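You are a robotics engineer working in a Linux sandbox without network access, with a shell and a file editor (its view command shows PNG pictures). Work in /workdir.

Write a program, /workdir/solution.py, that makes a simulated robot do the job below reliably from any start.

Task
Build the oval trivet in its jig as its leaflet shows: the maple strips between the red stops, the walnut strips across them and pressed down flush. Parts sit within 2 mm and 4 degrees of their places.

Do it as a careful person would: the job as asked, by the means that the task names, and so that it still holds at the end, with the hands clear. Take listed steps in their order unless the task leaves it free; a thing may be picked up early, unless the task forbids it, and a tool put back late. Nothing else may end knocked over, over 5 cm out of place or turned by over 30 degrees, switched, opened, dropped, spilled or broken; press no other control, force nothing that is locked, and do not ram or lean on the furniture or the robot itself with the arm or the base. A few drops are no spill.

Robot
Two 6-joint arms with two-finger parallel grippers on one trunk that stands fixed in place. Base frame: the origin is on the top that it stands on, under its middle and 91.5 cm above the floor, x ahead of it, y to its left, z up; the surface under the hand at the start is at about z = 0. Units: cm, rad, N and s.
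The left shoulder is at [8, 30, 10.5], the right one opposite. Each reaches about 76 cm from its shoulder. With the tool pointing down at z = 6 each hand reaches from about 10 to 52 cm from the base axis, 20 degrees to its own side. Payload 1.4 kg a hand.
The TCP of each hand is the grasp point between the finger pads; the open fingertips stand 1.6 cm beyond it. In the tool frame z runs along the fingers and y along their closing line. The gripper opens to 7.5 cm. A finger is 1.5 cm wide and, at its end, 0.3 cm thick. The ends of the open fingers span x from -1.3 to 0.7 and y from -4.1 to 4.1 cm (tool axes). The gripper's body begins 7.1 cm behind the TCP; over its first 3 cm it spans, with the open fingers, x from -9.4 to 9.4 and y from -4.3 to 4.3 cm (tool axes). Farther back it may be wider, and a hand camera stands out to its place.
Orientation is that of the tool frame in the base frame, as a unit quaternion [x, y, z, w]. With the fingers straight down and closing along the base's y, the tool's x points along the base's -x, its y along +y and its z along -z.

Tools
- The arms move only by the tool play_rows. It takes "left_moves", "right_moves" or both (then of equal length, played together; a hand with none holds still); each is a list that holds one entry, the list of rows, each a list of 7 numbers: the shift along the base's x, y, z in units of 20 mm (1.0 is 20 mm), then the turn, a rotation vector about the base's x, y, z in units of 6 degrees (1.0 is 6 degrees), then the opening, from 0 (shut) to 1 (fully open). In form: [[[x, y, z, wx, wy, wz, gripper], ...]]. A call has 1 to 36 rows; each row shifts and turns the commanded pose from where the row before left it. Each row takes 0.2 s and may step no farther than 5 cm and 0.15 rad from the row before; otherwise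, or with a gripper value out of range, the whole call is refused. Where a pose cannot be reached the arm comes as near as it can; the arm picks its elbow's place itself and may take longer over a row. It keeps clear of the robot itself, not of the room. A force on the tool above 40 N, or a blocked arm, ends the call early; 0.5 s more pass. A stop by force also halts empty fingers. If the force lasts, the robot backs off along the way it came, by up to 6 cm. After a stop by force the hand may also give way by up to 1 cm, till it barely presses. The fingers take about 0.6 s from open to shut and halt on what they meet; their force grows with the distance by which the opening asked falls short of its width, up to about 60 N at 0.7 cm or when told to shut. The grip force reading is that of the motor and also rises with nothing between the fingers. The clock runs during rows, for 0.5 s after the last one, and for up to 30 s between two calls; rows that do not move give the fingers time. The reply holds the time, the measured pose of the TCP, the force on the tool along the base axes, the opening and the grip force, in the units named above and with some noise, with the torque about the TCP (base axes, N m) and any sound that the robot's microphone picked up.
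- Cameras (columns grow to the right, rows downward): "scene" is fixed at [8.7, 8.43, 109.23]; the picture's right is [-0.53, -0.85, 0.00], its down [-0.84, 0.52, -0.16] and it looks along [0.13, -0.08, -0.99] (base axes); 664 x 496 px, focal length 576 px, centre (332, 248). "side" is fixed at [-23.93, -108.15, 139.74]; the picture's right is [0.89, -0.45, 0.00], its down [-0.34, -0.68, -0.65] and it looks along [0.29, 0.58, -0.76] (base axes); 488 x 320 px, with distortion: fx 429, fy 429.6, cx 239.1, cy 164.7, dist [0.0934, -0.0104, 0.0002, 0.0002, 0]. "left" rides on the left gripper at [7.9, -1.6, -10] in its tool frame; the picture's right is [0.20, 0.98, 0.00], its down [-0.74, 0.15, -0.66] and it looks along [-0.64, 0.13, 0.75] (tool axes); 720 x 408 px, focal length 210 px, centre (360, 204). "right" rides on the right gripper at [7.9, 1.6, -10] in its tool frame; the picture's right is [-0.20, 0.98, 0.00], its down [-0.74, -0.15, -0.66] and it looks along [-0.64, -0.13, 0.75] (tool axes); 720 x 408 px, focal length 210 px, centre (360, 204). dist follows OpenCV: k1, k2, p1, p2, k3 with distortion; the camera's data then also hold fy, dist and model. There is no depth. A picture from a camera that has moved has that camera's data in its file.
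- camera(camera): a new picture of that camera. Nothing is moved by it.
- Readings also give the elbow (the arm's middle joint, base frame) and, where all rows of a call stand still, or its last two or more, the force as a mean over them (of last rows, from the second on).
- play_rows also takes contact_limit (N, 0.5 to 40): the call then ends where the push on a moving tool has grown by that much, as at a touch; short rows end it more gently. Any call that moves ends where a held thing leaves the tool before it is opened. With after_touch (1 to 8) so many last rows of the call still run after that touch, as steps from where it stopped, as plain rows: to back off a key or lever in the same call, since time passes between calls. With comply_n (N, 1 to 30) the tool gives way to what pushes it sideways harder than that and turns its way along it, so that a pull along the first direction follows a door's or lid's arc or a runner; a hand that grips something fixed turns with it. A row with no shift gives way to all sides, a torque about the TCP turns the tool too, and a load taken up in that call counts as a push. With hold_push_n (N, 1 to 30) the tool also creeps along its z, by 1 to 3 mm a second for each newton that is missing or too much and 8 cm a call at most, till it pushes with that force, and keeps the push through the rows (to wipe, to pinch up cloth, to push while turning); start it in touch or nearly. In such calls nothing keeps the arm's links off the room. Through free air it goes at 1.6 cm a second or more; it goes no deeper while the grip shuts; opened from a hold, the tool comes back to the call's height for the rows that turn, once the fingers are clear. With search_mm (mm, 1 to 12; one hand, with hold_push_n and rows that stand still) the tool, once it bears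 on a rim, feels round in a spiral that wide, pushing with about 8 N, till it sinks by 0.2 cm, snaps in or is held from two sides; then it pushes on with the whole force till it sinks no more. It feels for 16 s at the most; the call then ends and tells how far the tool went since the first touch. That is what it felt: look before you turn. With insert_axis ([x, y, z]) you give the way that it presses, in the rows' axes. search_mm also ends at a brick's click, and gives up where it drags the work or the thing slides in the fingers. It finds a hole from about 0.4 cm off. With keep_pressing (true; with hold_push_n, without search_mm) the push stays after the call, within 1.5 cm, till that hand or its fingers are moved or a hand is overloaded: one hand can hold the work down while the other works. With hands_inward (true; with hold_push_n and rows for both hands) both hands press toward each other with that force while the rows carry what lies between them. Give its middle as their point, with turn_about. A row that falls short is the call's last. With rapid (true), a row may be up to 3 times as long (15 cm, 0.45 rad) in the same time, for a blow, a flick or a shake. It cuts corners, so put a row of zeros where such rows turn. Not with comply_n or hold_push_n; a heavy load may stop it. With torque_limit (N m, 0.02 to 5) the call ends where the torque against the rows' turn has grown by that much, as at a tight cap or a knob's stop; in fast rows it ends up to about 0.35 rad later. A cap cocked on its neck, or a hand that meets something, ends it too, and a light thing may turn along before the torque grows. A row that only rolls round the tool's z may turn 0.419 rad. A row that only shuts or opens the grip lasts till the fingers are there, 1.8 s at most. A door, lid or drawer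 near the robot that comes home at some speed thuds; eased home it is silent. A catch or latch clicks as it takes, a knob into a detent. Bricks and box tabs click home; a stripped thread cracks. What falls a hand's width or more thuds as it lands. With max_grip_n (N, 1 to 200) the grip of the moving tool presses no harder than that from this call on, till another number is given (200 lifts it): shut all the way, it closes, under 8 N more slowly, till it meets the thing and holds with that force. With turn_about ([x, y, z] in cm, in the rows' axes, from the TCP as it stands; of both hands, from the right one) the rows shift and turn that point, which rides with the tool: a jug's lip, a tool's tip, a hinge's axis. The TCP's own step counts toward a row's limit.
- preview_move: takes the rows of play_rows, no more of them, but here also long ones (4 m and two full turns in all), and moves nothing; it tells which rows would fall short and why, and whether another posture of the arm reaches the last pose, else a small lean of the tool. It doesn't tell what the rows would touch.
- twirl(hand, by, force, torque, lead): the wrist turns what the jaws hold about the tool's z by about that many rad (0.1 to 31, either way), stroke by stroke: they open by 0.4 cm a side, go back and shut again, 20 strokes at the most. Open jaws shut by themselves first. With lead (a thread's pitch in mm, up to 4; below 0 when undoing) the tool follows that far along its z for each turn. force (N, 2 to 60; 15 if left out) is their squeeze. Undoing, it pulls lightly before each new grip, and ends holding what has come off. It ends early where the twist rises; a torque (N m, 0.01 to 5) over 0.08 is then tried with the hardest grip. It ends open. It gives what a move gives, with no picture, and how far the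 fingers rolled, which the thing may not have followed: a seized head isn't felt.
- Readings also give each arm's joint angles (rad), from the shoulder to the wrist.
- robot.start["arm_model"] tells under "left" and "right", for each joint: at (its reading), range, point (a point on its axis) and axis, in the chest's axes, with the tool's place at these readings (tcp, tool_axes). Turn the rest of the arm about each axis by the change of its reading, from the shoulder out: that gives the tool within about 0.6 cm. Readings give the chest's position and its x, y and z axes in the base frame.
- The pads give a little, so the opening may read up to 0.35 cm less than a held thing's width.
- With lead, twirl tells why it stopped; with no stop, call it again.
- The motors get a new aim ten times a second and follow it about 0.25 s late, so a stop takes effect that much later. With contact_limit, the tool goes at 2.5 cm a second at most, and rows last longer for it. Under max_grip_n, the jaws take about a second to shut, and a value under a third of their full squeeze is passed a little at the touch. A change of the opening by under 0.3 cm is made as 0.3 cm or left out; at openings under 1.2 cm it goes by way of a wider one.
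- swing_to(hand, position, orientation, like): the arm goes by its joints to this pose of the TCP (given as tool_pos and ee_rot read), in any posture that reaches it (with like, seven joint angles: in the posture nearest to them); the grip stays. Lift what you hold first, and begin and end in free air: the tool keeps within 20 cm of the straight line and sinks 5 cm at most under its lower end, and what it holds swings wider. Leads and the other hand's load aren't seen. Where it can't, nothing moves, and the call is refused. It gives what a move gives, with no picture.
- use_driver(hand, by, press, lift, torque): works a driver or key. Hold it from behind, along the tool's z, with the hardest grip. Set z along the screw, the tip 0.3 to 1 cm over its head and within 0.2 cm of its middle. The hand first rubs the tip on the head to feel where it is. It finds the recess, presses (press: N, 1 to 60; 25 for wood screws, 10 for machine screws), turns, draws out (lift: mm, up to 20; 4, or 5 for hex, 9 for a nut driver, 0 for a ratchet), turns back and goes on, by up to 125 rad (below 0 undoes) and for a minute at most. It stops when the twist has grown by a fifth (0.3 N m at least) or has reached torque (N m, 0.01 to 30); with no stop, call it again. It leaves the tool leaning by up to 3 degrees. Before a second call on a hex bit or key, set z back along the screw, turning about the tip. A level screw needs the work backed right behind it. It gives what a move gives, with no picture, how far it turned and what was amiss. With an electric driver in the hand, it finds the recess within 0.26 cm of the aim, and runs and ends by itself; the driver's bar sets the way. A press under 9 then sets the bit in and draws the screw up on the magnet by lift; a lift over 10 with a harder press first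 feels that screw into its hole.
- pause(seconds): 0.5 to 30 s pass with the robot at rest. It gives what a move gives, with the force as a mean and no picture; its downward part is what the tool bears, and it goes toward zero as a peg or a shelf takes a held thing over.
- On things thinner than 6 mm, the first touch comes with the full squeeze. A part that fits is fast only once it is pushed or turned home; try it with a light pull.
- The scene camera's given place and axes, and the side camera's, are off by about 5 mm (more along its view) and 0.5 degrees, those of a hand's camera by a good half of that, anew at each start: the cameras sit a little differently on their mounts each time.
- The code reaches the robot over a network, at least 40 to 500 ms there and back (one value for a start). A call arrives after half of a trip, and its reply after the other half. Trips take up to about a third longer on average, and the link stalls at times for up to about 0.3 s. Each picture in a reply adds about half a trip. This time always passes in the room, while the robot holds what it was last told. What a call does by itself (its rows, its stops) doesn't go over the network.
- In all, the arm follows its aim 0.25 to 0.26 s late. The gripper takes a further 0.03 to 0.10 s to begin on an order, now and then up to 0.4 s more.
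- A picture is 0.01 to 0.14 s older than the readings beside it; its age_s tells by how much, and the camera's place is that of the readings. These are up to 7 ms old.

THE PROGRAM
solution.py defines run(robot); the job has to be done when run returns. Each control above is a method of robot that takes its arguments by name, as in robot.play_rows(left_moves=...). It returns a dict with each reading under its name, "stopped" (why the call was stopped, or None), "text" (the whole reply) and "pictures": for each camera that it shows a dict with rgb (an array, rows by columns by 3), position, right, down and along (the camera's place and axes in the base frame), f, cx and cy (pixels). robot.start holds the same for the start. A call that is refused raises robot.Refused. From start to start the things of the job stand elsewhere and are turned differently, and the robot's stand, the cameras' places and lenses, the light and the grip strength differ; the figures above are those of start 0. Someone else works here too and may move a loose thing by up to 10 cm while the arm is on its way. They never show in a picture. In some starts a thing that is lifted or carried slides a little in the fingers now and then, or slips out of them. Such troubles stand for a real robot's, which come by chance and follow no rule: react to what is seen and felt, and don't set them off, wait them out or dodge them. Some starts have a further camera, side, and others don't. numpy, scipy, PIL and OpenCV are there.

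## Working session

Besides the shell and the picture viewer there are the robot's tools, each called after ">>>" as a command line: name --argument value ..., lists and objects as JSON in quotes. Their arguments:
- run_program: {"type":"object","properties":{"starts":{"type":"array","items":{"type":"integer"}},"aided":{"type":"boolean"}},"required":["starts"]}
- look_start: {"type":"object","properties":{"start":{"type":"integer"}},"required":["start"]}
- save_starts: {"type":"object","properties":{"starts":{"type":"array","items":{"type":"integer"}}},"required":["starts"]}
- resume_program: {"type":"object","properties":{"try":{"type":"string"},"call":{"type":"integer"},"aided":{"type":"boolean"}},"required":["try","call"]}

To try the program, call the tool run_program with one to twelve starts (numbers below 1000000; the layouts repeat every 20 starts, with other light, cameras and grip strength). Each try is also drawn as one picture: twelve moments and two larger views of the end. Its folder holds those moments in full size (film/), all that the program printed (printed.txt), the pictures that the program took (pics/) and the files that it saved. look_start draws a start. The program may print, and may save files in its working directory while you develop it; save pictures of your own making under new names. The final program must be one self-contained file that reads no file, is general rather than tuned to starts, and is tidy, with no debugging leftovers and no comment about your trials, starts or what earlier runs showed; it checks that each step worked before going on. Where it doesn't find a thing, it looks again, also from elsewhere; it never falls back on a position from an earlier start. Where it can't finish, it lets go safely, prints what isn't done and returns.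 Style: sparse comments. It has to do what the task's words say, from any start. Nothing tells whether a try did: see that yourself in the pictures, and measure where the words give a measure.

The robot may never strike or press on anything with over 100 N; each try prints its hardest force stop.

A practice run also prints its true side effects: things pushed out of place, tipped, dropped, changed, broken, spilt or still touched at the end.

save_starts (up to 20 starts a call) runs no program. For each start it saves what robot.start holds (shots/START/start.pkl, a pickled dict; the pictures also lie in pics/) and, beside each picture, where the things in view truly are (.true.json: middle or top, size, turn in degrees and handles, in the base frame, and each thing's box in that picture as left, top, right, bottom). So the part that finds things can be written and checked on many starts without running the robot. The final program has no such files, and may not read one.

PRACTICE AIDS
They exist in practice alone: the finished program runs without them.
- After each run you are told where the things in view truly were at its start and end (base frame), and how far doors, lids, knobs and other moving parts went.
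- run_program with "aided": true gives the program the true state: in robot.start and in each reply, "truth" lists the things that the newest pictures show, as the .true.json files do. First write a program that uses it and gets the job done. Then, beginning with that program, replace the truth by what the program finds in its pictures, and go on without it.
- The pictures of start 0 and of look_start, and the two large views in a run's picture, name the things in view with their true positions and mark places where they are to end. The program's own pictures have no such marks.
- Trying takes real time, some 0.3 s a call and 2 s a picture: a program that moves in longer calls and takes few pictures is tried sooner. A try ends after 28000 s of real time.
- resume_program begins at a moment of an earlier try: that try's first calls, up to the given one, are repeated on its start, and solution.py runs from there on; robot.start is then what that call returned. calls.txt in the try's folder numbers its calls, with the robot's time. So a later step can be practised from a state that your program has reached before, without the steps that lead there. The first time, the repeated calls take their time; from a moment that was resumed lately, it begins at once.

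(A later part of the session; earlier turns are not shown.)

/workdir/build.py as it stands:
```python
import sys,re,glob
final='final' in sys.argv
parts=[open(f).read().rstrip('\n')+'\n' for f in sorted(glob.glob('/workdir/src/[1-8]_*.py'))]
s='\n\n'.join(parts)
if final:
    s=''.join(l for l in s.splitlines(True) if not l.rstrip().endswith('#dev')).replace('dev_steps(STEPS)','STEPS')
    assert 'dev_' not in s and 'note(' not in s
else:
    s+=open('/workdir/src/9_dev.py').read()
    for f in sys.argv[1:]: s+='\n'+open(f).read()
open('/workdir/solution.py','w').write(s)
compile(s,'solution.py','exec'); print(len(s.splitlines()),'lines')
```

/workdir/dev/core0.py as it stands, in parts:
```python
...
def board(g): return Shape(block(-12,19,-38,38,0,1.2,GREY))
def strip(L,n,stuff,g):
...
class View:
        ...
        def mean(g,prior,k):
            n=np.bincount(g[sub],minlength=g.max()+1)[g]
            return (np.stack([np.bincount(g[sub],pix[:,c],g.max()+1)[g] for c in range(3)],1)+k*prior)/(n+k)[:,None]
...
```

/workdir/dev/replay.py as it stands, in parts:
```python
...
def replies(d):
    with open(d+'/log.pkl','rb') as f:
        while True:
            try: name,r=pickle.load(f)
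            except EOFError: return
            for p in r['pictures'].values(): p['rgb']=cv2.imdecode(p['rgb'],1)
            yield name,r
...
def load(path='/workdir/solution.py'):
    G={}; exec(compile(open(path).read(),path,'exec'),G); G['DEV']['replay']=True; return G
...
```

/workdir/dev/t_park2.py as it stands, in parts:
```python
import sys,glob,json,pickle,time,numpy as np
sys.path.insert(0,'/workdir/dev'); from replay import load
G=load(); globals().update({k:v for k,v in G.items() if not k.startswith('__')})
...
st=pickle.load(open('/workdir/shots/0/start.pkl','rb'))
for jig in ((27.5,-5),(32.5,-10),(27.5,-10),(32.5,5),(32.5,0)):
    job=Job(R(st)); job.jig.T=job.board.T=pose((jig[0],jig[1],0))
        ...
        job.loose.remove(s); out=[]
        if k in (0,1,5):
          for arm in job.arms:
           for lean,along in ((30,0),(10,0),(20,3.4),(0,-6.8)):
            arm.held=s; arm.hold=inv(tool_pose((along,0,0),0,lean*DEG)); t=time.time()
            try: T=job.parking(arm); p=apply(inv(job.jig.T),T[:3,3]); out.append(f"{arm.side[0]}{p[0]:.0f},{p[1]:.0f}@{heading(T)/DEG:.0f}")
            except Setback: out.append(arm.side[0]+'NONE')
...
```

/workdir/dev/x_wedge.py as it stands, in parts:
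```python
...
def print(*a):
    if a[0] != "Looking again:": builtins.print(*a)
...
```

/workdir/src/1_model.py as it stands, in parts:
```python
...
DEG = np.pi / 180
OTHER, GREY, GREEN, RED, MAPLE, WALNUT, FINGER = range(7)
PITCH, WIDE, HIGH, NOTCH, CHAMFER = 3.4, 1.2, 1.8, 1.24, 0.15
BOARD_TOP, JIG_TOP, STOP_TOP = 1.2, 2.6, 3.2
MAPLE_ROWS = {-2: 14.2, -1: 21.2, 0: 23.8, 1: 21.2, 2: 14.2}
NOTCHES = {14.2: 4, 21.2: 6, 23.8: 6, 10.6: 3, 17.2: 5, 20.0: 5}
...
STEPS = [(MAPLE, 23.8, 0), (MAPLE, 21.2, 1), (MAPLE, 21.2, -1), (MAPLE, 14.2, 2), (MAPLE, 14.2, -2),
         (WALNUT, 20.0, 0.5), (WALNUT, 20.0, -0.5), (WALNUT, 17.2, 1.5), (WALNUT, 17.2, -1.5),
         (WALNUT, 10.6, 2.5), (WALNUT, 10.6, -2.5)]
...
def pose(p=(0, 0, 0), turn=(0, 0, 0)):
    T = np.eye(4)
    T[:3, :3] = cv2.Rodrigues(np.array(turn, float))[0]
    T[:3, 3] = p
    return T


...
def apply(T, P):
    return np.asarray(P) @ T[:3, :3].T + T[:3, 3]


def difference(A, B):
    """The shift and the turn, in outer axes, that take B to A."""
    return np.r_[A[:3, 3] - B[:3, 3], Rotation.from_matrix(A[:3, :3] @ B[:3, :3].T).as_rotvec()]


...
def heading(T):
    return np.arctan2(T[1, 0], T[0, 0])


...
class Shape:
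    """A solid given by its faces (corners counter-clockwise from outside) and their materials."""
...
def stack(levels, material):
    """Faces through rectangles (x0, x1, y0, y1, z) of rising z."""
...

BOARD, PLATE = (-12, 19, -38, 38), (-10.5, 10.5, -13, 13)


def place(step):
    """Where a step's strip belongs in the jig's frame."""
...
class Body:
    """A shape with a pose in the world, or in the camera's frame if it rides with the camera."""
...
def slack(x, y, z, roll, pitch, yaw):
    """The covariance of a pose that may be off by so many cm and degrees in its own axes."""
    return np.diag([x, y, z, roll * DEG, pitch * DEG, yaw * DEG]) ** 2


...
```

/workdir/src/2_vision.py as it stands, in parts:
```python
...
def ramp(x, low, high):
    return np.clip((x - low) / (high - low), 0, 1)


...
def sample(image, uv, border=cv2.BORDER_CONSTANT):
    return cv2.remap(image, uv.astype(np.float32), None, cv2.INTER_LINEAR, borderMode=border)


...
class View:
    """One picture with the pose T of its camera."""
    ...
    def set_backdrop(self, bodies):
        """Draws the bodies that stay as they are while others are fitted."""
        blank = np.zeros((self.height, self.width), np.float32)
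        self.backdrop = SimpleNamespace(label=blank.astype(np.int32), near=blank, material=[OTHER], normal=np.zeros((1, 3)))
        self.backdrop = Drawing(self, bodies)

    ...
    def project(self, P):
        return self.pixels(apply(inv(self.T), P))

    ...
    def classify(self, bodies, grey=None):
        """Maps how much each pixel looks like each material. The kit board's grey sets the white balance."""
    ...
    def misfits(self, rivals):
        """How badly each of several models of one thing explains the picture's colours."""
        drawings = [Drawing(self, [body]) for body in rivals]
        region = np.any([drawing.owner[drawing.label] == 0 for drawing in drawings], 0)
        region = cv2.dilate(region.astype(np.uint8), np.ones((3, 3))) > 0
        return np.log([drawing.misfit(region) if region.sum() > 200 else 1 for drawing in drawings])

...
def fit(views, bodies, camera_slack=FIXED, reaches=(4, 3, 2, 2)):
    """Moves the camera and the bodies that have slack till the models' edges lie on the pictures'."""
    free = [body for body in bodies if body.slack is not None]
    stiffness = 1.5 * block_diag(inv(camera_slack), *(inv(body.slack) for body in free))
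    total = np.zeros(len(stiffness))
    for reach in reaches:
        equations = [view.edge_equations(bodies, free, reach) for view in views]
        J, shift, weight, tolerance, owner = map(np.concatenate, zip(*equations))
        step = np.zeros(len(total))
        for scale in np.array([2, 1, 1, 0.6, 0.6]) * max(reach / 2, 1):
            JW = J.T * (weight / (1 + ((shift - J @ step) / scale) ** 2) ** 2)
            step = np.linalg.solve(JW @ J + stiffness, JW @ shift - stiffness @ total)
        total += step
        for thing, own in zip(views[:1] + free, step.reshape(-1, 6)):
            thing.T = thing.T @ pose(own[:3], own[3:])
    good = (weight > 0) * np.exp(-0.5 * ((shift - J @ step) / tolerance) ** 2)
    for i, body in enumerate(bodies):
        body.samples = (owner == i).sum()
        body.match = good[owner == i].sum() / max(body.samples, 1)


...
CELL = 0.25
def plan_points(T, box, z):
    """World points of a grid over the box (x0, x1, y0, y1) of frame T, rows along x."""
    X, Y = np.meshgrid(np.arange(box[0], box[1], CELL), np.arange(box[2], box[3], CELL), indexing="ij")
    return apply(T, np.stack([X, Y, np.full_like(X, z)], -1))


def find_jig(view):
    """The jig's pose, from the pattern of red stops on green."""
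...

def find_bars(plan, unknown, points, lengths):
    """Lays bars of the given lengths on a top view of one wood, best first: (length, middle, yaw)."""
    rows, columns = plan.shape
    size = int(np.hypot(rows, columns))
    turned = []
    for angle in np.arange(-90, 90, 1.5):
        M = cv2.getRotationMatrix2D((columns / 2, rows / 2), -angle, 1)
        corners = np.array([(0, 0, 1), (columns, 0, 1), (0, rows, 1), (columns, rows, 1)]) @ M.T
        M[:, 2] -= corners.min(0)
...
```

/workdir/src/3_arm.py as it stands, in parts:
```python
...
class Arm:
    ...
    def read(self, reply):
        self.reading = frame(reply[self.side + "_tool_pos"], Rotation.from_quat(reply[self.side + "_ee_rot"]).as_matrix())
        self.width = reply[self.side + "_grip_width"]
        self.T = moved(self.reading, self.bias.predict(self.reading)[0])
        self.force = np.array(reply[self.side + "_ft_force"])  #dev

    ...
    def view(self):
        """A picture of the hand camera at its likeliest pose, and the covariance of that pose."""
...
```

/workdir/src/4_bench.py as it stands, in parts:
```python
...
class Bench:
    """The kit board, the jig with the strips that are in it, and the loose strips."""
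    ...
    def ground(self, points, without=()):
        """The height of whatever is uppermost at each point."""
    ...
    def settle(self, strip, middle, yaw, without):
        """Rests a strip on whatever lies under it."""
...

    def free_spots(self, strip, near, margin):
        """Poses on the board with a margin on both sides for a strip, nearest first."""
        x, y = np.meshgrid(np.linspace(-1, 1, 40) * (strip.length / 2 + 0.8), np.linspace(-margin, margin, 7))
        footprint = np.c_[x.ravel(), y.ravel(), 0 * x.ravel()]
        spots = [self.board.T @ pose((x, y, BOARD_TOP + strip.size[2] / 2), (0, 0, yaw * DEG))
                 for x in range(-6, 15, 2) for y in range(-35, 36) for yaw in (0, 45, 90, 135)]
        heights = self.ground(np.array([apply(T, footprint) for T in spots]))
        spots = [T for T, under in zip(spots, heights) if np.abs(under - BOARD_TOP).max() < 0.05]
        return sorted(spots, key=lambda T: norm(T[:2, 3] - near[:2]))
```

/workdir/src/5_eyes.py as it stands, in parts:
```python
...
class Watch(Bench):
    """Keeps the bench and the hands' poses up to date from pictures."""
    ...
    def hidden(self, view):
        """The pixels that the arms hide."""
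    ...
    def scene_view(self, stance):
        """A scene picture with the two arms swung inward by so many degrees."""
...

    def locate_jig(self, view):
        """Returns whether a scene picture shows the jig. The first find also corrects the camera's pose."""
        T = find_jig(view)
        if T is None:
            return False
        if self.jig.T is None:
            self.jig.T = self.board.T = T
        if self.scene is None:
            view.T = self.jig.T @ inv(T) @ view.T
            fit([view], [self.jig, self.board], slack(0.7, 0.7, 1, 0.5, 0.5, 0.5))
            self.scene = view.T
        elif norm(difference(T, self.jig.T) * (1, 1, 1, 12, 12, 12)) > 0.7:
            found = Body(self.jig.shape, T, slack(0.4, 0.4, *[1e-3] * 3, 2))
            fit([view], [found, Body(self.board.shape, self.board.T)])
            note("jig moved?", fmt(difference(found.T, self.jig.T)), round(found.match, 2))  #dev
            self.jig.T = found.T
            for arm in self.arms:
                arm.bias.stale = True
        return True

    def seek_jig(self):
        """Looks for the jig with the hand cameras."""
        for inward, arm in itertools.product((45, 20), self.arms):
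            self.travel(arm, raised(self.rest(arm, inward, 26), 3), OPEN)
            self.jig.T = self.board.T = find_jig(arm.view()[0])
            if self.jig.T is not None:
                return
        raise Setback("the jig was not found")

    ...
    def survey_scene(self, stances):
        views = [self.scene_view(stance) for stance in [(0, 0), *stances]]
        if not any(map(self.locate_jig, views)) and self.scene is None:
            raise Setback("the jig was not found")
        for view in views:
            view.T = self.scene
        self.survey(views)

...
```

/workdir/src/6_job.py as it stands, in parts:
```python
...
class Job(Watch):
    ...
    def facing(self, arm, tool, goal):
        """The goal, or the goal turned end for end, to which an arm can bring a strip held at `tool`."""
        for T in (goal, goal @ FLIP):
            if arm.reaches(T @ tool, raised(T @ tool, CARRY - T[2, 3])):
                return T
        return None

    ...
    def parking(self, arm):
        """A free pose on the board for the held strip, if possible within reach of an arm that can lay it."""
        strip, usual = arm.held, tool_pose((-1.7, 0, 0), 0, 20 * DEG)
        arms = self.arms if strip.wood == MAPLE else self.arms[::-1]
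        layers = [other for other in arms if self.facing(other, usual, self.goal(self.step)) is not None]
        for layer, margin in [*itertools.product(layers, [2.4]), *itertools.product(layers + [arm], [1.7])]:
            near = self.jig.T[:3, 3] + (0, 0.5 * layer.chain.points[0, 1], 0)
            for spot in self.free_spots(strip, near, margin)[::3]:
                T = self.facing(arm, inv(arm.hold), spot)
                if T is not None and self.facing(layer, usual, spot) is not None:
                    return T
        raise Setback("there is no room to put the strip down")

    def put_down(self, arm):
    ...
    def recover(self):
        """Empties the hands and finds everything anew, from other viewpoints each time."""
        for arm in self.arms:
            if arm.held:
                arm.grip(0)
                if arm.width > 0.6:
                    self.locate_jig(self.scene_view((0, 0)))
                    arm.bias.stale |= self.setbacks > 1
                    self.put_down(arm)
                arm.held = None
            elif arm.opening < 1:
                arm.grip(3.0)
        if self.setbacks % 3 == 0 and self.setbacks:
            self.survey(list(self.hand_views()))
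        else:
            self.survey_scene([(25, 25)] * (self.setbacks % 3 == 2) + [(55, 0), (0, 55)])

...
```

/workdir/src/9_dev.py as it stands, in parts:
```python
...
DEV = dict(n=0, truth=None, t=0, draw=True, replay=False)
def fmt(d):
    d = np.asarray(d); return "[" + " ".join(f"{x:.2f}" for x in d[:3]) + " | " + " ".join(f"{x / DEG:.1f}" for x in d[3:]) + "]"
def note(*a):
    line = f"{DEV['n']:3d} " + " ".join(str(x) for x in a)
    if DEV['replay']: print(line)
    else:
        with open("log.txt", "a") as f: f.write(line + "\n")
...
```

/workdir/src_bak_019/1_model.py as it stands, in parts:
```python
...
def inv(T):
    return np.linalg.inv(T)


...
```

```bash
cd /workdir && python3 - <<'EOF'
from dev.sub import sub
sub('src/4_bench.py','''    def free_spots(self, strip, near, margin):
        """Poses on the board with a margin on both sides for a strip, nearest first."""
        x, y = np.meshgrid(np.linspace(-1, 1, 40) * (strip.length / 2 + 0.8), np.linspace(-margin, margin, 7))
        footprint = np.c_[x.ravel(), y.ravel(), 0 * x.ravel()]
        spots = [self.board.T @ pose((x, y, BOARD_TOP + strip.size[2] / 2), (0, 0, yaw * DEG))
                 for x in range(-6, 15, 2) for y in range(-35, 36) for yaw in (0, 45, 90, 135)]
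        heights = self.ground(np.array([apply(T, footprint) for T in spots]))
        spots = [T for T, under in zip(spots, heights) if np.abs(under - BOARD_TOP).max() < 0.05]
        return sorted(spots, key=lambda T: norm(T[:2, 3] - near[:2]))
''','''    def free_spots(self, strip, level, margin):
        """Poses in which a strip lies at a level, borne near both ends and with a margin on both sides."""
        x, y = np.meshgrid(np.linspace(-1, 1, 40) * (strip.length / 2 + 0.8), np.linspace(-margin, margin, 7))
        footprint = np.stack([x, y, 0 * x], -1)
        spots = [self.board.T @ pose((x, y, level + strip.size[2] / 2), (0, 0, yaw * DEG))
                 for x in range(-8, 15, 2) for y in range(-35, 36) for yaw in (0, 45, 90, 135)]
        under = self.ground(np.array([apply(T, footprint) for T in spots])) - level
        borne = (under[:, 1:-1] > -0.05).all(1)
        ends = 1 if level == BOARD_TOP else 12
        ok = (under.max((1, 2)) < 0.05) & borne[:, :ends].any(1) & borne[:, -ends:].any(1)
        return list(itertools.compress(spots, ok))
''')
sub('src/6_job.py','''        """A free pose on the board for the held strip, if possible within reach of an arm that can lay it."""''',
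'''        """A free pose for the held strip, if possible on the board and within reach of an arm that can lay it."""''')
sub('src/6_job.py','''        for layer, margin in [*itertools.product(layers, [2.4]), *itertools.product(layers + [arm], [1.7])]:
            near = self.jig.T[:3, 3] + (0, 0.5 * layer.chain.points[0, 1], 0)
            for spot in self.free_spots(strip, near, margin)[::3]:
                T = self.facing(arm, inv(arm.hold), spot)
                if T is not None and self.facing(layer, usual, spot) is not None:
                    return T
''','''        for level, margin, takers in ((BOARD_TOP, 2.4, layers), (BOARD_TOP, 1.7, layers + [arm]),
                                      (JIG_TOP, 1.7, layers), (STOP_TOP, 1.0, layers)):
            spots = self.free_spots(strip, level, margin)
            for taker in takers:
                near = self.jig.T[:3, 3] + (0, 0.5 * taker.chain.points[0, 1], 0)
                for spot in sorted(spots, key=lambda T: norm(T[:3, 3] - near))[::3]:
                    T = self.facing(arm, inv(arm.hold), spot)
                    if T is not None and self.facing(taker, usual, spot) is not None:
                        return T
''')
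EOF
python3 build.py > /dev/null; sed -i 's/for jig in ((27.5,-5),(32.5,-10),(27.5,-10),(32.5,5),(32.5,0))/for jig in ((32.5,5),(32.5,0))/; s/if k in (0,1,5)/if k in (0,1,2,3)/; s/for arm in job.arms:/for arm in job.arms[1:]:/; s/@{heading(T)\/DEG:.0f}")/,{p[2]:.1f}@{heading(T)\/DEG:.0f}")/' dev/t_park2.py
cat > dev/t_board.py <<'EOF'
import sys,os,glob,time,pickle,numpy as np,cv2
sys.path.insert(0,'/workdir')
from dev.replay import load,replies
G=load(); globals().update({k:v for k,v in G.items() if not k.startswith('__') and k!='load'})
if not os.path.exists('sets/scenes.pkl'):
    S=[]
    for d in sorted(glob.glob('runs/02[1-7]_*')):
        P=[]
        for name,r in replies(d):
            if name=='camera':
                if 'scene' not in r['pictures']: break
                P.append(r['pictures']['scene'])
        S.append((d,P))
    pickle.dump(S,open('sets/scenes.pkl','wb'))
S=pickle.load(open('sets/scenes.pkl','rb')); rng=np.random.default_rng(0)
def scan6(views, body, step, count):
    counts = np.arange(-count, count + 1)
    tries = [Body(body.shape, body.T @ pose(s[:3], s[3:])) for s in np.outer(counts, step)]
    body.T = tries[np.argmin(np.mean([view.misfits(tries) for view in views], 0)+0.002*(counts!=0))].T
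for d,P in S[-15:]:
    t=time.time(); views=[View(p) for p in P]; b=Bench(); b.jig.T=find_jig(views[0])
    fit(views[:1],[b.jig],slack(0.7,0.7,1,0.5,0.5,0.5))
    for v in views: v.T=views[0].T; v.set_backdrop([b.jig])
    out=[]
    for off in (np.eye(4), pose((*rng.uniform(-3,3,2),0),(0,0,rng.uniform(-10,10)*DEG))):
        body=Body(b.board.shape,b.jig.T@off,slack(0.5,0.5,1e-3,1e-3,1e-3,1))
        for size,count in ((1.5,4),(0.5,2)):
            for step in np.eye(6)[[5,0,1]]*(1,1,1,0,0,2*DEG)*size: scan6(views,body,step,count)
        e=difference(inv(b.jig.T)@body.T,np.eye(4))
        fit(views,[body],reaches=(6,4,3,2,2))
        out.append(fmt(e)+fmt(difference(inv(b.jig.T)@body.T,np.eye(4)))+f' {body.match:.2f}')
    print(d[5:],len(P),*[o.replace(' 0.00 | 0.0 0.0','').replace('-0.00 |','').replace('-0.0 ','').replace(' 0.0 ',' ') for o in out],f'{time.time()-t:.0f}s',flush=True)
EOF
(python3 dev/t_park2.py > /tmp/park.txt 2>&1 & timeout 500 python3 dev/t_board.py; wait); cat /tmp/park.txt
```

```text
026_start200 3 [1.50 2.00 0.0][1.78 2.06 0.00 | 0.0] 0.27 [1.11 2.12 0.8][0.29 2.34  0.0 0.3] 0.39 2s
026_start201 3 [1.00 -0.50 0.00 | 0.0][1.56 -0.31 0.00 | -0.1] 0.48 [0.91 -0.84 0.00 | -1.7][0.85 -0.79  0.0 -1.7] 0.22 2s
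026_start202 3 [0.00 0.50  0.0 -0.0][0.04 0.17  -0.1] 0.66 [0.64 0.38 -0.1][0.06 0.15  -0.1] 0.68 2s
026_start203 3 [0.50 0.50 0.00 | -0.0][0.08 0.21 0.00 | 0.1] 0.50 [0.66 0.84 0.00 | 0.1][0.10 0.23 0.00 | 0.1] 0.49 2s
026_start204 3 [1.47 1.00 0.00 | 2.0][1.34 0.43 0.00 | 2.2] 0.19 [2.33 0.76  2.6][2.36 0.21 0.00 | 2.0] 0.22 2s
026_start205 3 [0.00 0.00 0.00 | 0.0][-0.10 -0.20  0.1] 0.49 [0.08 0.21 0.00 | 0.8][-0.10 0.13  0.2] 0.51 2s
026_start206 3 [0.00 0.00 0.00 | -0.0][0.13 0.13 -0.0] 0.49 [0.31 0.52 0.00 | -0.4][0.17 0.23 0.00 | -0.1] 0.49 2s
026_start207 3 [0.50 1.00 0.00 | -0.0][0.46 0.28 0.00 | -0.2] 0.43 [0.80 0.68 0.00 | 0.9][0.57 0.31 0.00 | 0.4] 0.36 3s
026_start208 3 [0.50 5.00 0.00 | 0.0][0.69 4.97  -0.2] 0.30 [0.59 4.30 0.00 | -0.1][0.70 4.40 0.00 | -0.2] 0.30 3s
026_start209 3 [1.50 -0.00 0.0][1.71 0.19 0.00 | 0.3] 0.43 [1.90 0.54 0.00 | 1.0][1.81 0.21 0.00 | 0.5] 0.42 2s
026_start210 3 [0.50 0.00 0.00 | 0.0][0.17 0.06 0.00 | 0.0] 0.50 [0.60 -0.17 0.00 | 0.7][0.19 0.04 0.00 | 0.1] 0.48 2s
026_start211 3 [0.50 5.00 0.00 | 0.0][0.68 5.00  -0.1] 0.29 [0.40 5.17 0.00 | -0.8][0.41 5.16 0.00 | -1.0] 0.20 3s
027_start212 3 [1.50 5.00 0.00 | -0.0][1.87 5.00  -0.2] 0.35 [1.04 0.40 0.00 | 0.7][0.74 0.24 0.00 | 0.7] 0.28 3s
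027_start213 3 [0.50 1.00 0.00 | 0.0][0.37 0.19 0.00 | -0.6] 0.40 [0.15 0.49 0.00 | 0.4][0.14 0.07 0.00 | -0.2] 0.44 2s
027_start215 3 [0.00 0.50  0.0 0.0][-0.14 0.42  0.0] 0.53 [0.54 0.53 0.00 | 0.8][-0.14 0.42  -0.0] 0.53 2s
(32.5, 5)
   (4, 23.8, 0) r14,-4,2.1@90 r-4,4,3.5@0 r0,4,3.5@0 r-4,4,3.5@0
   (4, 21.2, 1) r14,-4,2.1@90 rNONE rNONE rNONE
   (4, 21.2, -1) r14,-2,2.1@90 rNONE rNONE rNONE
   (4, 14.2, 2) r14,-2,2.1@90 rNONE r14,-13,2.1@90 rNONE
(32.5, 0)
   (4, 23.8, 0) r14,2,2.1@90 r0,4,3.5@0 r14,-8,2.1@90 r0,4,3.5@0
   (4, 21.2, 1) r14,2,2.1@90 r14,-9,2.1@90 r14,-9,2.1@90 rNONE
   (4, 21.2, -1) r14,-9,2.1@90 r14,-9,2.1@90 r14,-9,2.1@90 rNONE
   (4, 14.2, 2) r-8,21,2.1@90 r14,-13,2.1@90 r14,-13,2.1@90 r14,-13,2.1@90
```

```bash
cd /workdir && cp src_bak_025/4_bench.py src/4_bench.py && python3 - <<'EOF'
from dev.sub import sub
sub('src/4_bench.py','''    def free_spots(self, strip, near, margin):
        """Poses on the board with a margin on both sides for a strip, nearest first."""''','''    def free_spots(self, strip, margin):
        """Poses on the board with a margin on both sides for a strip."""''')
sub('src/4_bench.py','''        spots = [T for T, under in zip(spots, heights) if np.abs(under - BOARD_TOP).max() < 0.05]
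        return sorted(spots, key=lambda T: norm(T[:2, 3] - near[:2]))
''','''        return [T for T, under in zip(spots, heights) if np.abs(under - BOARD_TOP).max() < 0.05]
''')
sub('src/6_job.py','''        """A free pose for the held strip, if possible on the board and within reach of an arm that can lay it."""''',
'''        """A pose for the held strip on the board, if possible near an arm that can lay it, or else across the jig."""''')
sub('src/6_job.py','''        for level, margin, takers in ((BOARD_TOP, 2.4, layers), (BOARD_TOP, 1.7, layers + [arm]),
                                      (JIG_TOP, 1.7, layers), (STOP_TOP, 1.0, layers)):
            spots = self.free_spots(strip, level, margin)
            for taker in takers:
                near = self.jig.T[:3, 3] + (0, 0.5 * taker.chain.points[0, 1], 0)
                for spot in sorted(spots, key=lambda T: norm(T[:3, 3] - near))[::3]:
                    T = self.facing(arm, inv(arm.hold), spot)
                    if T is not None and self.facing(taker, usual, spot) is not None:
                        return T
''','''        for margin, takers in ((2.4, layers), (1.7, layers + [arm])):
            spots = self.free_spots(strip, margin)
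            for taker in takers:
                near = self.jig.T[:3, 3] + (0, 0.5 * taker.chain.points[0, 1], 0)
                for spot in sorted(spots, key=lambda T: norm(T[:3, 3] - near))[::3]:
                    T = self.facing(arm, inv(arm.hold), spot)
                    if T is not None and self.facing(taker, usual, spot) is not None:
                        return T
        for yaw in (0, 30, -30):
            self.settle(strip, apply(self.jig.T, (-3, 0, 0)), heading(self.jig.T) + yaw * DEG, ())
            T = self.facing(arm, inv(arm.hold), strip.T)
            if T is not None:
                return T
''')
sub('src/2_vision.py','''def find_bars(plan''','''def find_board(views, expected, grey):
    """The pose, near the expected one, in which the kit board covers the most of its grey."""
    plans = []
    for view in views:
        r, g, b = np.moveaxis(view.log - grey, 2, 0)
        plans.append((ramp(b - r, -0.16, -0.08) * ramp(-g, -0.6, -0.4) * ramp(g, -1.0, -0.7) - 0.5) * view.free)
    best, margin = (-np.inf, expected), 8
    for yaw in np.arange(-20, 21) * DEG:
        T = expected @ pose(turn=(0, 0, yaw))
        points = plan_points(T, BOARD + np.array([-1, 1, -1, 1]) * margin, BOARD_TOP)
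        plan = sum(sample(plan, view.project(points)) for view, plan in zip(views, plans))
        score = cv2.matchTemplate(plan, np.ones(np.array(plan.shape) - int(2 * margin / CELL), np.float32), cv2.TM_CCORR)
        if score.max() > best[0]:
            x, y = np.array(np.unravel_index(score.argmax(), score.shape)) * CELL - margin
            best = score.max(), T @ pose((x, y, 0))
    return best[1]


def find_bars(plan''')
EOF
python3 build.py >/dev/null
cat > dev/t_board.py <<'EOF'
import sys,os,glob,time,pickle,numpy as np,cv2
sys.path.insert(0,'/workdir')
from dev.replay import load,replies
G=load(); globals().update({k:v for k,v in G.items() if not k.startswith('__') and k!='load'})
class R:
    def __init__(s,st): s.start=st
if not os.path.exists('sets/scenes2.pkl'):
    S=[]
    for d in sorted(glob.glob('runs/02[1-7]_*')):
        P=[]
        for name,r in replies(d):
            if name=='start': job=Job(R(r))
            if name=='play_rows':
                for a in job.arms: a.read(r)
            if name=='camera':
                if 'scene' not in r['pictures']: break
                P.append((r['pictures']['scene'],1-job.hidden(View(r['pictures']['scene']))))
        S.append((d,P))
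    pickle.dump(S,open('sets/scenes2.pkl','wb'))
S=pickle.load(open('sets/scenes2.pkl','rb')); rng=np.random.default_rng(0)
f=lambda e:f"{e[0]:5.2f} {e[1]:5.2f} {e[5]/DEG:4.1f}"
for d,P in S:
    t=time.time(); views=[View(p) for p,_ in P]; b=Bench()
    for v,(_,m) in zip(views,P): v.free=m
    b.jig.T=find_jig(views[-1] if d<'runs/022' else views[0]); out=[]
    for off in (np.eye(4), pose((*rng.uniform(-5,5,2),0),(0,0,rng.uniform(-15,15)*DEG))):
        b.board.T=b.jig.T@off
        T=find_board(views,b.board.T,views[0].classify([b.jig,b.board]))
        out.append(f(difference(inv(b.jig.T)@T,np.eye(4))))
    print(d[5:],len(P),*out,f'{time.time()-t:.0f}s',sep=' | ',flush=True)
EOF
(python3 dev/t_park2.py > /tmp/park.txt 2>&1 & timeout 500 python3 dev/t_board.py; wait); cat /tmp/park.txt
```

```text
021_start100 | 2 |  0.00  0.00  0.0 |  0.11 -0.06  0.2 | 1s
021_start101 | 2 |  0.25  0.00  0.0 |  0.44  0.17  0.4 | 1s
021_start103 | 2 |  0.50  0.25  0.0 |  0.58  0.29  0.3 | 1s
021_start105 | 2 |  0.00  0.00  0.0 |  0.11 -0.10  0.1 | 1s
021_start108 | 2 |  0.25  0.25  0.0 |  0.50  0.29  0.9 | 1s
021_start109 | 2 |  0.25  0.25  0.0 |  0.27  0.15  0.2 | 1s
021_start111 | 2 |  0.50  0.50  0.0 |  0.50  0.22 -0.2 | 1s
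021_start112 | 2 |  0.00 -0.25  0.0 |  0.01 -0.27  0.4 | 1s
021_start113 | 2 |  0.00 -0.50  0.0 |  0.15 -0.41 -0.1 | 1s
021_start114 | 2 |  0.25  0.25  0.0 |  0.29  0.14 -0.5 | 1s
022_start122 | 2 |  0.25  0.25  0.0 |  0.13  0.14  0.1 | 1s
022_start124 | 2 |  0.50  0.50  0.0 |  0.46  0.24  0.3 | 1s
022_start137 | 2 |  0.25  0.25  0.0 |  0.36  0.15  0.0 | 1s
023_start122 | 3 |  0.00  0.25  0.0 |  0.07  0.21 -0.3 | 1s
023_start124 | 3 |  0.25 -0.25  0.0 |  0.20 -0.37 -0.3 | 1s
023_start137 | 3 |  0.25  0.00  0.0 |  0.17  0.04 -0.3 | 1s
024_start127 | 3 |  0.25  0.25  0.0 |  0.32  0.05 -0.4 | 1s
024_start130 | 3 |  0.00 -0.25  1.0 | -0.05 -0.20  0.8 | 1s
024_start25 | 3 |  0.25 -0.00 -1.0 |  0.39 -0.01 -0.5 | 1s
024_start26 | 3 |  0.00  0.00  0.0 | -0.02  0.08 -0.4 | 1s
025_start142 | 3 |  0.00 -0.25  0.0 |  0.01 -0.25  0.7 | 1s
025_start144 | 3 |  0.00  0.00  0.0 |  0.05 -0.02  0.2 | 1s
025_start157 | 3 |  0.25  0.25  0.0 |  0.24  0.17 -0.0 | 1s
026_start200 | 3 |  0.25  0.25  0.0 |  0.30  0.28 -0.2 | 1s
026_start201 | 3 |  0.00  0.00  0.0 | -0.10  0.05 -0.0 | 1s
026_start202 | 3 |  0.25  0.00  0.0 |  0.25 -0.05 -0.1 | 1s
026_start203 | 3 |  0.25  0.25  0.0 |  0.23  0.30  0.7 | 1s
026_start204 | 3 |  0.25  0.25  0.0 |  0.22  0.30  0.6 | 1s
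026_start205 | 3 |  0.00 -0.25  0.0 | -0.09 -0.15  0.3 | 1s
026_start206 | 3 |  0.00 -0.25  0.0 |  0.08 -0.09 -0.1 | 1s
026_start207 | 3 |  0.25  0.00  0.0 |  0.06 -0.10  0.4 | 1s
026_start208 | 3 |  0.25  0.25  0.0 |  0.36  0.33 -0.3 | 1s
026_start209 | 3 |  0.25  0.25  0.0 |  0.30  0.02  0.7 | 1s
026_start210 | 3 |  0.25  0.00  0.0 |  0.22  0.05 -0.0 | 1s
026_start211 | 3 |  0.25  0.25  0.0 |  0.27  0.24 -0.0 | 1s
027_start212 | 3 |  0.00 -0.50  0.0 | -0.11 -0.57 -0.1 | 1s
027_start213 | 3 |  0.25  0.00  0.0 |  0.13  0.02 -0.6 | 1s
027_start215 | 3 |  0.00  0.00  0.0 |  0.05 -0.02  0.5 | 1s
(32.5, 5)
   (4, 23.8, 0) r14,-4,2.1@90 r-3,0,3.5@0 r-3,0,3.5@0 r-3,0,3.5@0
   (4, 21.2, 1) r14,-4,2.1@90 r-3,0,4.8@0 r-3,0,4.8@0 r-3,0,4.8@0
   (4, 21.2, -1) r14,-2,2.1@90 r-3,0,4.8@0 r-3,0,4.8@0 r-3,0,4.8@0
   (4, 14.2, 2) r14,-2,2.1@90 r-3,0,5.3@0 r14,-13,2.1@90 r-3,0,5.3@0
(32.5, 0)
   (4, 23.8, 0) r14,2,2.1@90 r-3,0,3.5@0 r14,-8,2.1@90 r-3,0,3.5@0
   (4, 21.2, 1) r14,2,2.1@90 r14,-9,2.1@90 r14,-9,2.1@90 r-3,0,4.8@0
   (4, 21.2, -1) r14,-9,2.1@90 r14,-9,2.1@90 r14,-9,2.1@90 r-3,0,4.8@0
   (4, 14.2, 2) r14,2,2.1@90 r14,-13,2.1@90 r14,-13,2.1@90 r14,-13,2.1@90
```

```bash
cd /workdir && cat > dev/t_board2.py <<'EOF'
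import sys,os,glob,time,pickle,numpy as np,cv2
sys.path.insert(0,'/workdir')
from dev.replay import load,replies
G=load(); globals().update({k:v for k,v in G.items() if not k.startswith('__') and k!='load'})
S=pickle.load(open('sets/scenes2.pkl','rb')); rng=np.random.default_rng(0); E=[]
for d,P in S:
    views=[View(p) for p,_ in P]; b=Bench()
    for v,(_,m) in zip(views,P): v.free=m
    view=views[-1] if d<'runs/022' else views[0]
    b.jig.T=b.board.T=find_jig(view)
    T=find_board(views,b.board.T@pose((*rng.uniform(-1,1,2),0),(0,0,rng.uniform(-1,1)*DEG)),view.classify([b.jig,b.board]))
    board=Body(b.board.shape,T,slack(0.4,0.4,1e-3,1e-3,1e-3,0.6)); e=[]
    for k in range(2):
        fit([view],[b.jig,board],slack(0.7,0.7,1,0.5,0.5,0.5),(6,4,3,2,2))
        e.append(difference(inv(b.jig.T)@board.T,np.eye(4))[[0,1,5]]*(1,1,1/DEG))
        for v in views: v.T=view.T
        fit(views,[b.jig,board])
        e.append(difference(inv(b.jig.T)@board.T,np.eye(4))[[0,1,5]]*(1,1,1/DEG))
    E.append(e)
E=np.array(E); np.set_printoptions(precision=2,suppress=True)
print('mean',E.mean(0)); print('sd',E.std(0)); print('max',np.abs(E).max(0))
EOF
python3 dev/t_board2.py
```

```text
mean [[ 0.11  0.04  0.06]
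 [ 0.07  0.03  0.02]
 [ 0.06  0.04  0.01]
 [ 0.06  0.03 -0.  ]]
sd [[0.1  0.2  0.29]
 [0.09 0.17 0.2 ]
 [0.09 0.15 0.17]
 [0.09 0.15 0.14]]
max [[0.35 0.62 0.9 ]
 [0.27 0.51 0.6 ]
 [0.27 0.46 0.5 ]
 [0.27 0.38 0.37]]
```

```bash
cd /workdir && python3 - <<'EOF'
from dev.sub import sub
s=open('src/5_eyes.py').read()
a=s.index('    def locate_jig(self, view):'); b=s.index('    def seek_jig(self):')
s=s[:a]+'''    def locate_jig(self, views):
        """Looks for the jig in scene pictures. If it has moved, the hands have to find it anew."""
        for view in views:
            T = find_jig(view)
            if T is not None:
                break
        else:
            return
        if self.scene is None:
            self.calibrate_scene(views, view, T)
        elif norm(difference(T, self.jig.T) * (1, 1, 1, 12, 12, 12)) > 0.7:
            found = Body(self.jig.shape, T, slack(0.4, 0.4, *[1e-3] * 3, 2))
            fit([view], [found, Body(self.board.shape, self.board.T)])
            note("jig moved?", fmt(difference(found.T, self.jig.T)), round(found.match, 2))  #dev
            self.jig.T = found.T
            for arm in self.arms:
                arm.bias.stale = True

    def calibrate_scene(self, views, view, T):
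        """Places the board round the jig, which `view` shows at T, and corrects the scene camera's pose by both."""
        grey = view.classify([Body(self.jig.shape, T), Body(self.board.shape, T)])
        offset = inv(T) @ find_board(views, T, grey)
        if self.jig.T is None:
            self.jig.T = T
        board = Body(self.board.shape, self.jig.T, self.board.slack)
        if norm(difference(offset, np.eye(4)) * (1, 1, 1, 30, 30, 30)) > 1:
            board.T, board.slack = self.jig.T @ offset, slack(0.4, 0.4, *[1e-3] * 3, 0.6)
        view.T = self.jig.T @ inv(T) @ view.T
        fit([view], [self.jig, board], slack(0.7, 0.7, 1, 0.5, 0.5, 0.5))
        note("board", fmt(difference(offset, np.eye(4))), fmt(difference(inv(self.jig.T) @ board.T, np.eye(4))))  #dev
        self.scene, self.board.T = view.T, board.T

'''+s[b:]
open('src/5_eyes.py','w').write(s)
sub('src/5_eyes.py','''        if not any(map(self.locate_jig, views)) and self.scene is None:
''','''        self.locate_jig(views)
        if self.scene is None:
''')
sub('src/6_job.py','self.locate_jig(self.scene_view((0, 0)))','self.locate_jig([self.scene_view((0, 0))])')
sub('src/1_model.py','''BOARD, PLATE = (-12, 19, -38, 38), (-10.5, 10.5, -13, 13)


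''','')
sub('src/1_model.py','''BOARD_TOP, JIG_TOP, STOP_TOP = 1.2, 2.6, 3.2
''','''BOARD, PLATE = (-12, 19, -38, 38), (-10.5, 10.5, -13, 13)
BOARD_TOP, JIG_TOP, STOP_TOP = 1.2, 2.6, 3.2
''')
EOF
cat > dev/x_board.py <<'EOF'
# the board's model has its origin elsewhere, as if the jig stood elsewhere on the board; the jig is also parked on once
_cal = Watch.calibrate_scene
def calibrate_scene(self, views, view, T):
    global BOARD
    rng = np.random.default_rng(int(view.rgb.sum()) % 1000)
    dx, dy = rng.choice((-1, 1), 2) * rng.uniform(0.8, 3, 2)
    BOARD = (BOARD[0] + dx, BOARD[1] + dx, BOARD[2] + dy, BOARD[3] + dy)
    self.board.shape = Shape(stack([(*BOARD, 0), (*BOARD, BOARD_TOP)], GREY))
    note("INJECTED board", round(-dx, 2), round(-dy, 2))
    return _cal(self, views, view, T)
Watch.calibrate_scene = calibrate_scene
_lay = Job.lay
def lay(self, arm, goal):
    d = DEV.setdefault('parked', set())
    if self.step in d or self.step not in (STEPS[0], STEPS[1], STEPS[3]): return _lay(self, arm, goal)
    d.add(self.step); note("INJECTED park on jig")
    self.free_spots = lambda *a: []
    try: self.put_down(arm)
    finally: del self.free_spots
Job.lay = lay
EOF
python3 build.py dev/x_board.py
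```

```text
1690 lines
```

>>> run_program --starts '[212,213,225]' --aided true

```text
start 212: the program ran to its end; ended at 1060 s after 455 calls; force stops 0; side effects: none; picture: runs/028_start212/film.png
truly, at the start (base frame, cm): short notched maple strip middle [28.8, 26.0, 2.1], turned 0.0 degrees; medium notched maple strip middle [36.0, 34.8, 2.1], turned 0.0 degrees; long notched maple strip middle [36.0, 17.2, 2.1], turned 0.0 degrees; medium notched maple strip middle [37.0, 21.6, 2.1], turned 0.0 degrees; short notched maple strip middle [41.0, 30.4, 2.1], turned 0.0 degrees; short notched walnut strip middle [28.5, -26.0, 2.1], turned 0.0 degrees; medium notched walnut strip middle [34.0, -17.2, 2.1], turned 0.0 degrees; long notched walnut strip middle [34.4, -39.9, 0.6], turned 178.0 degrees; long notched walnut strip middle [37.5, -21.6, 2.1], turned 0.0 degrees; medium notched walnut strip middle [39.0, -30.4, 2.1], turned 0.0 degrees; short notched walnut strip middle [43.0, -26.0, 2.1], turned 0.0 degrees; featherboard leaflet middle [63.1, 24.0, 13.3], turned -90.0 degrees; trivet leaflet middle [63.0, -20.9, 13.3], turned -90.0 degrees; ear defenders middle [58.0, -51.6, 4.1], turned -90.0 degrees; grey kit board middle [36.0, 0.0, 0.6], turned -90.0 degrees; trivet jig middle [32.5, 0.0, 2.2], turned -90.0 degrees
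truly, at the end (base frame, cm): short notched maple strip middle [39.3, 0.0, 3.5], turned -90.0 degrees; medium notched maple strip middle [29.1, 0.0, 3.5], turned -90.0 degrees; long notched maple strip middle [32.5, 0.0, 3.5], turned -90.0 degrees; medium notched maple strip middle [35.9, 0.0, 3.5], turned -90.0 degrees; short notched maple strip middle [25.7, 0.0, 3.5], turned -90.0 degrees; short notched walnut strip middle [32.5, 8.5, 3.5], turned 0.0 degrees; medium notched walnut strip middle [32.5, 5.1, 3.5], turned 0.0 degrees; long notched walnut strip middle [32.5, -1.7, 3.5], turned -180.0 degrees; long notched walnut strip middle [32.5, 1.7, 3.5], turned 0.0 degrees; medium notched walnut strip middle [32.5, -5.1, 3.5], turned 0.0 degrees; short notched walnut strip middle [32.5, -8.5, 3.5], turned 0.0 degrees; trivet jig middle [32.5, 0.0, 2.2], turned -90.0 degrees; grey kit board middle [36.0, 0.0, 0.6], turned -90.0 degrees; steel bench weight middle [32.0, -64.1, 10.1], turned -90.0 degrees; featherboard leaflet middle [63.1, 24.0, 13.3], turned -90.0 degrees; dowel box lid middle [32.0, -64.1, 6.8], turned -96.0 degrees
Looking again: the bench is not as it was seen
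Looking again: the strip had to be dragged clear

start 213: the program ran to its end; ended at 809 s after 368 calls; force stops 0; side effects: none; picture: runs/028_start213/film.png
truly, at the start (base frame, cm): short notched maple strip middle [27.4, 25.5, 2.1], turned 0.0 degrees; medium notched maple strip middle [36.0, 34.8, 2.1], turned 0.0 degrees; long notched maple strip middle [36.0, 17.2, 2.1], turned 0.0 degrees; medium notched maple strip middle [37.0, 21.6, 2.1], turned 0.0 degrees; short notched maple strip middle [41.0, 30.4, 2.1], turned 0.0 degrees; short notched walnut strip middle [28.5, -26.0, 2.1], turned 0.0 degrees; medium notched walnut strip middle [34.0, -17.2, 2.1], turned 0.0 degrees; long notched walnut strip middle [36.0, -34.8, 2.1], turned 0.0 degrees; long notched walnut strip middle [37.5, -21.6, 2.1], turned 0.0 degrees; medium notched walnut strip middle [39.0, -30.4, 2.1], turned 0.0 degrees; short notched walnut strip middle [43.0, -26.0, 2.1], turned 0.0 degrees; featherboard leaflet middle [63.1, 24.0, 13.3], turned -90.0 degrees; trivet leaflet middle [63.4, -20.2, 13.3], turned -92.0 degrees; ear defenders middle [58.0, -51.6, 4.1], turned -90.0 degrees; grey kit board middle [36.0, 0.0, 0.6], turned -90.0 degrees; trivet jig middle [32.5, 0.0, 2.2], turned -90.0 degrees
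truly, at the end (base frame, cm): short notched maple strip middle [39.3, 0.0, 3.5], turned -90.0 degrees; medium notched maple strip middle [29.1, 0.0, 3.5], turned -90.0 degrees; long notched maple strip middle [32.5, 0.0, 3.5], turned -90.0 degrees; medium notched maple strip middle [35.9, 0.0, 3.5], turned -90.0 degrees; short notched maple strip middle [25.7, 0.0, 3.5], turned -90.0 degrees; short notched walnut strip middle [32.5, 8.5, 3.5], turned 0.0 degrees; medium notched walnut strip middle [32.5, 5.1, 3.5], turned 0.0 degrees; long notched walnut strip middle [32.5, -1.7, 3.5], turned 0.0 degrees; long notched walnut strip middle [32.5, 1.7, 3.5], turned 0.0 degrees; medium notched walnut strip middle [32.5, -5.1, 3.5], turned 0.0 degrees; short notched walnut strip middle [32.6, -8.5, 3.5], turned 0.0 degrees; trivet jig middle [32.5, 0.0, 2.2], turned -90.0 degrees; grey kit board middle [36.0, 0.0, 0.6], turned -90.0 degrees; featherboard leaflet middle [63.1, 24.0, 13.3], turned -90.0 degrees; ear defenders middle [58.0, -51.6, 4.1], turned -90.0 degrees; steel bench weight middle [32.0, -64.1, 10.1], turned -90.0 degrees
Looking again: stopped in row 9 (right hand): the held thing left the tool; the commanded pose is now the measured one

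start 225: the program ran to its end; ended at 696 s after 333 calls; force stops 0; side effects: none; picture: runs/028_start225/film.png
truly, at the start (base frame, cm): short notched maple strip middle [28.8, 31.0, 2.1], turned 0.0 degrees; medium notched maple strip middle [33.0, 41.2, 2.1], turned 7.0 degrees; long notched maple strip middle [36.0, 22.2, 2.1], turned 0.0 degrees; medium notched maple strip middle [37.0, 26.6, 2.1], turned 0.0 degrees; short notched maple strip middle [41.0, 35.4, 2.1], turned 0.0 degrees; short notched walnut strip middle [28.5, -21.0, 2.1], turned 0.0 degrees; medium notched walnut strip middle [34.0, -12.2, 2.1], turned 0.0 degrees; long notched walnut strip middle [36.0, -29.8, 2.1], turned 0.0 degrees; long notched walnut strip middle [35.7, -16.0, 2.1], turned 176.0 degrees; medium notched walnut strip middle [39.0, -25.4, 2.1], turned 0.0 degrees; short notched walnut strip middle [43.0, -21.0, 2.1], turned 0.0 degrees; featherboard leaflet middle [63.1, 29.0, 13.3], turned -90.0 degrees; ear defenders middle [58.0, -46.6, 4.1], turned -90.0 degrees; trivet leaflet middle [63.1, -15.0, 13.3], turned -90.0 degrees; grey kit board middle [36.0, 5.0, 0.6], turned -90.0 degrees; trivet jig middle [32.5, 5.0, 2.2], turned -90.0 degrees
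truly, at the end (base frame, cm): short notched maple strip middle [39.3, 5.0, 3.5], turned -90.0 degrees; medium notched maple strip middle [29.1, 5.0, 3.5], turned -90.0 degrees; long notched maple strip middle [32.5, 5.0, 3.5], turned -90.0 degrees; medium notched maple strip middle [35.9, 5.0, 3.5], turned -90.0 degrees; short notched maple strip middle [25.7, 5.0, 3.5], turned -90.0 degrees; short notched walnut strip middle [32.5, 13.5, 3.5], turned 0.0 degrees; medium notched walnut strip middle [32.5, 10.1, 3.5], turned 0.0 degrees; long notched walnut strip middle [32.5, 3.3, 3.5], turned 0.0 degrees; long notched walnut strip middle [32.5, 6.7, 3.5], turned -180.0 degrees; medium notched walnut strip middle [32.5, -0.1, 3.5], turned 0.0 degrees; short notched walnut strip middle [32.5, -3.5, 3.5], turned 0.0 degrees; trivet jig middle [32.5, 5.0, 2.2], turned -90.0 degrees; grey kit board middle [36.0, 5.0, 0.6], turned -90.0 degrees; steel bench weight middle [32.0, -59.1, 10.1], turned -90.0 degrees; dowel box lid middle [32.0, -59.1, 6.8], turned -96.0 degrees; ear defenders middle [58.0, -46.6, 4.1], turned -90.0 degrees
```

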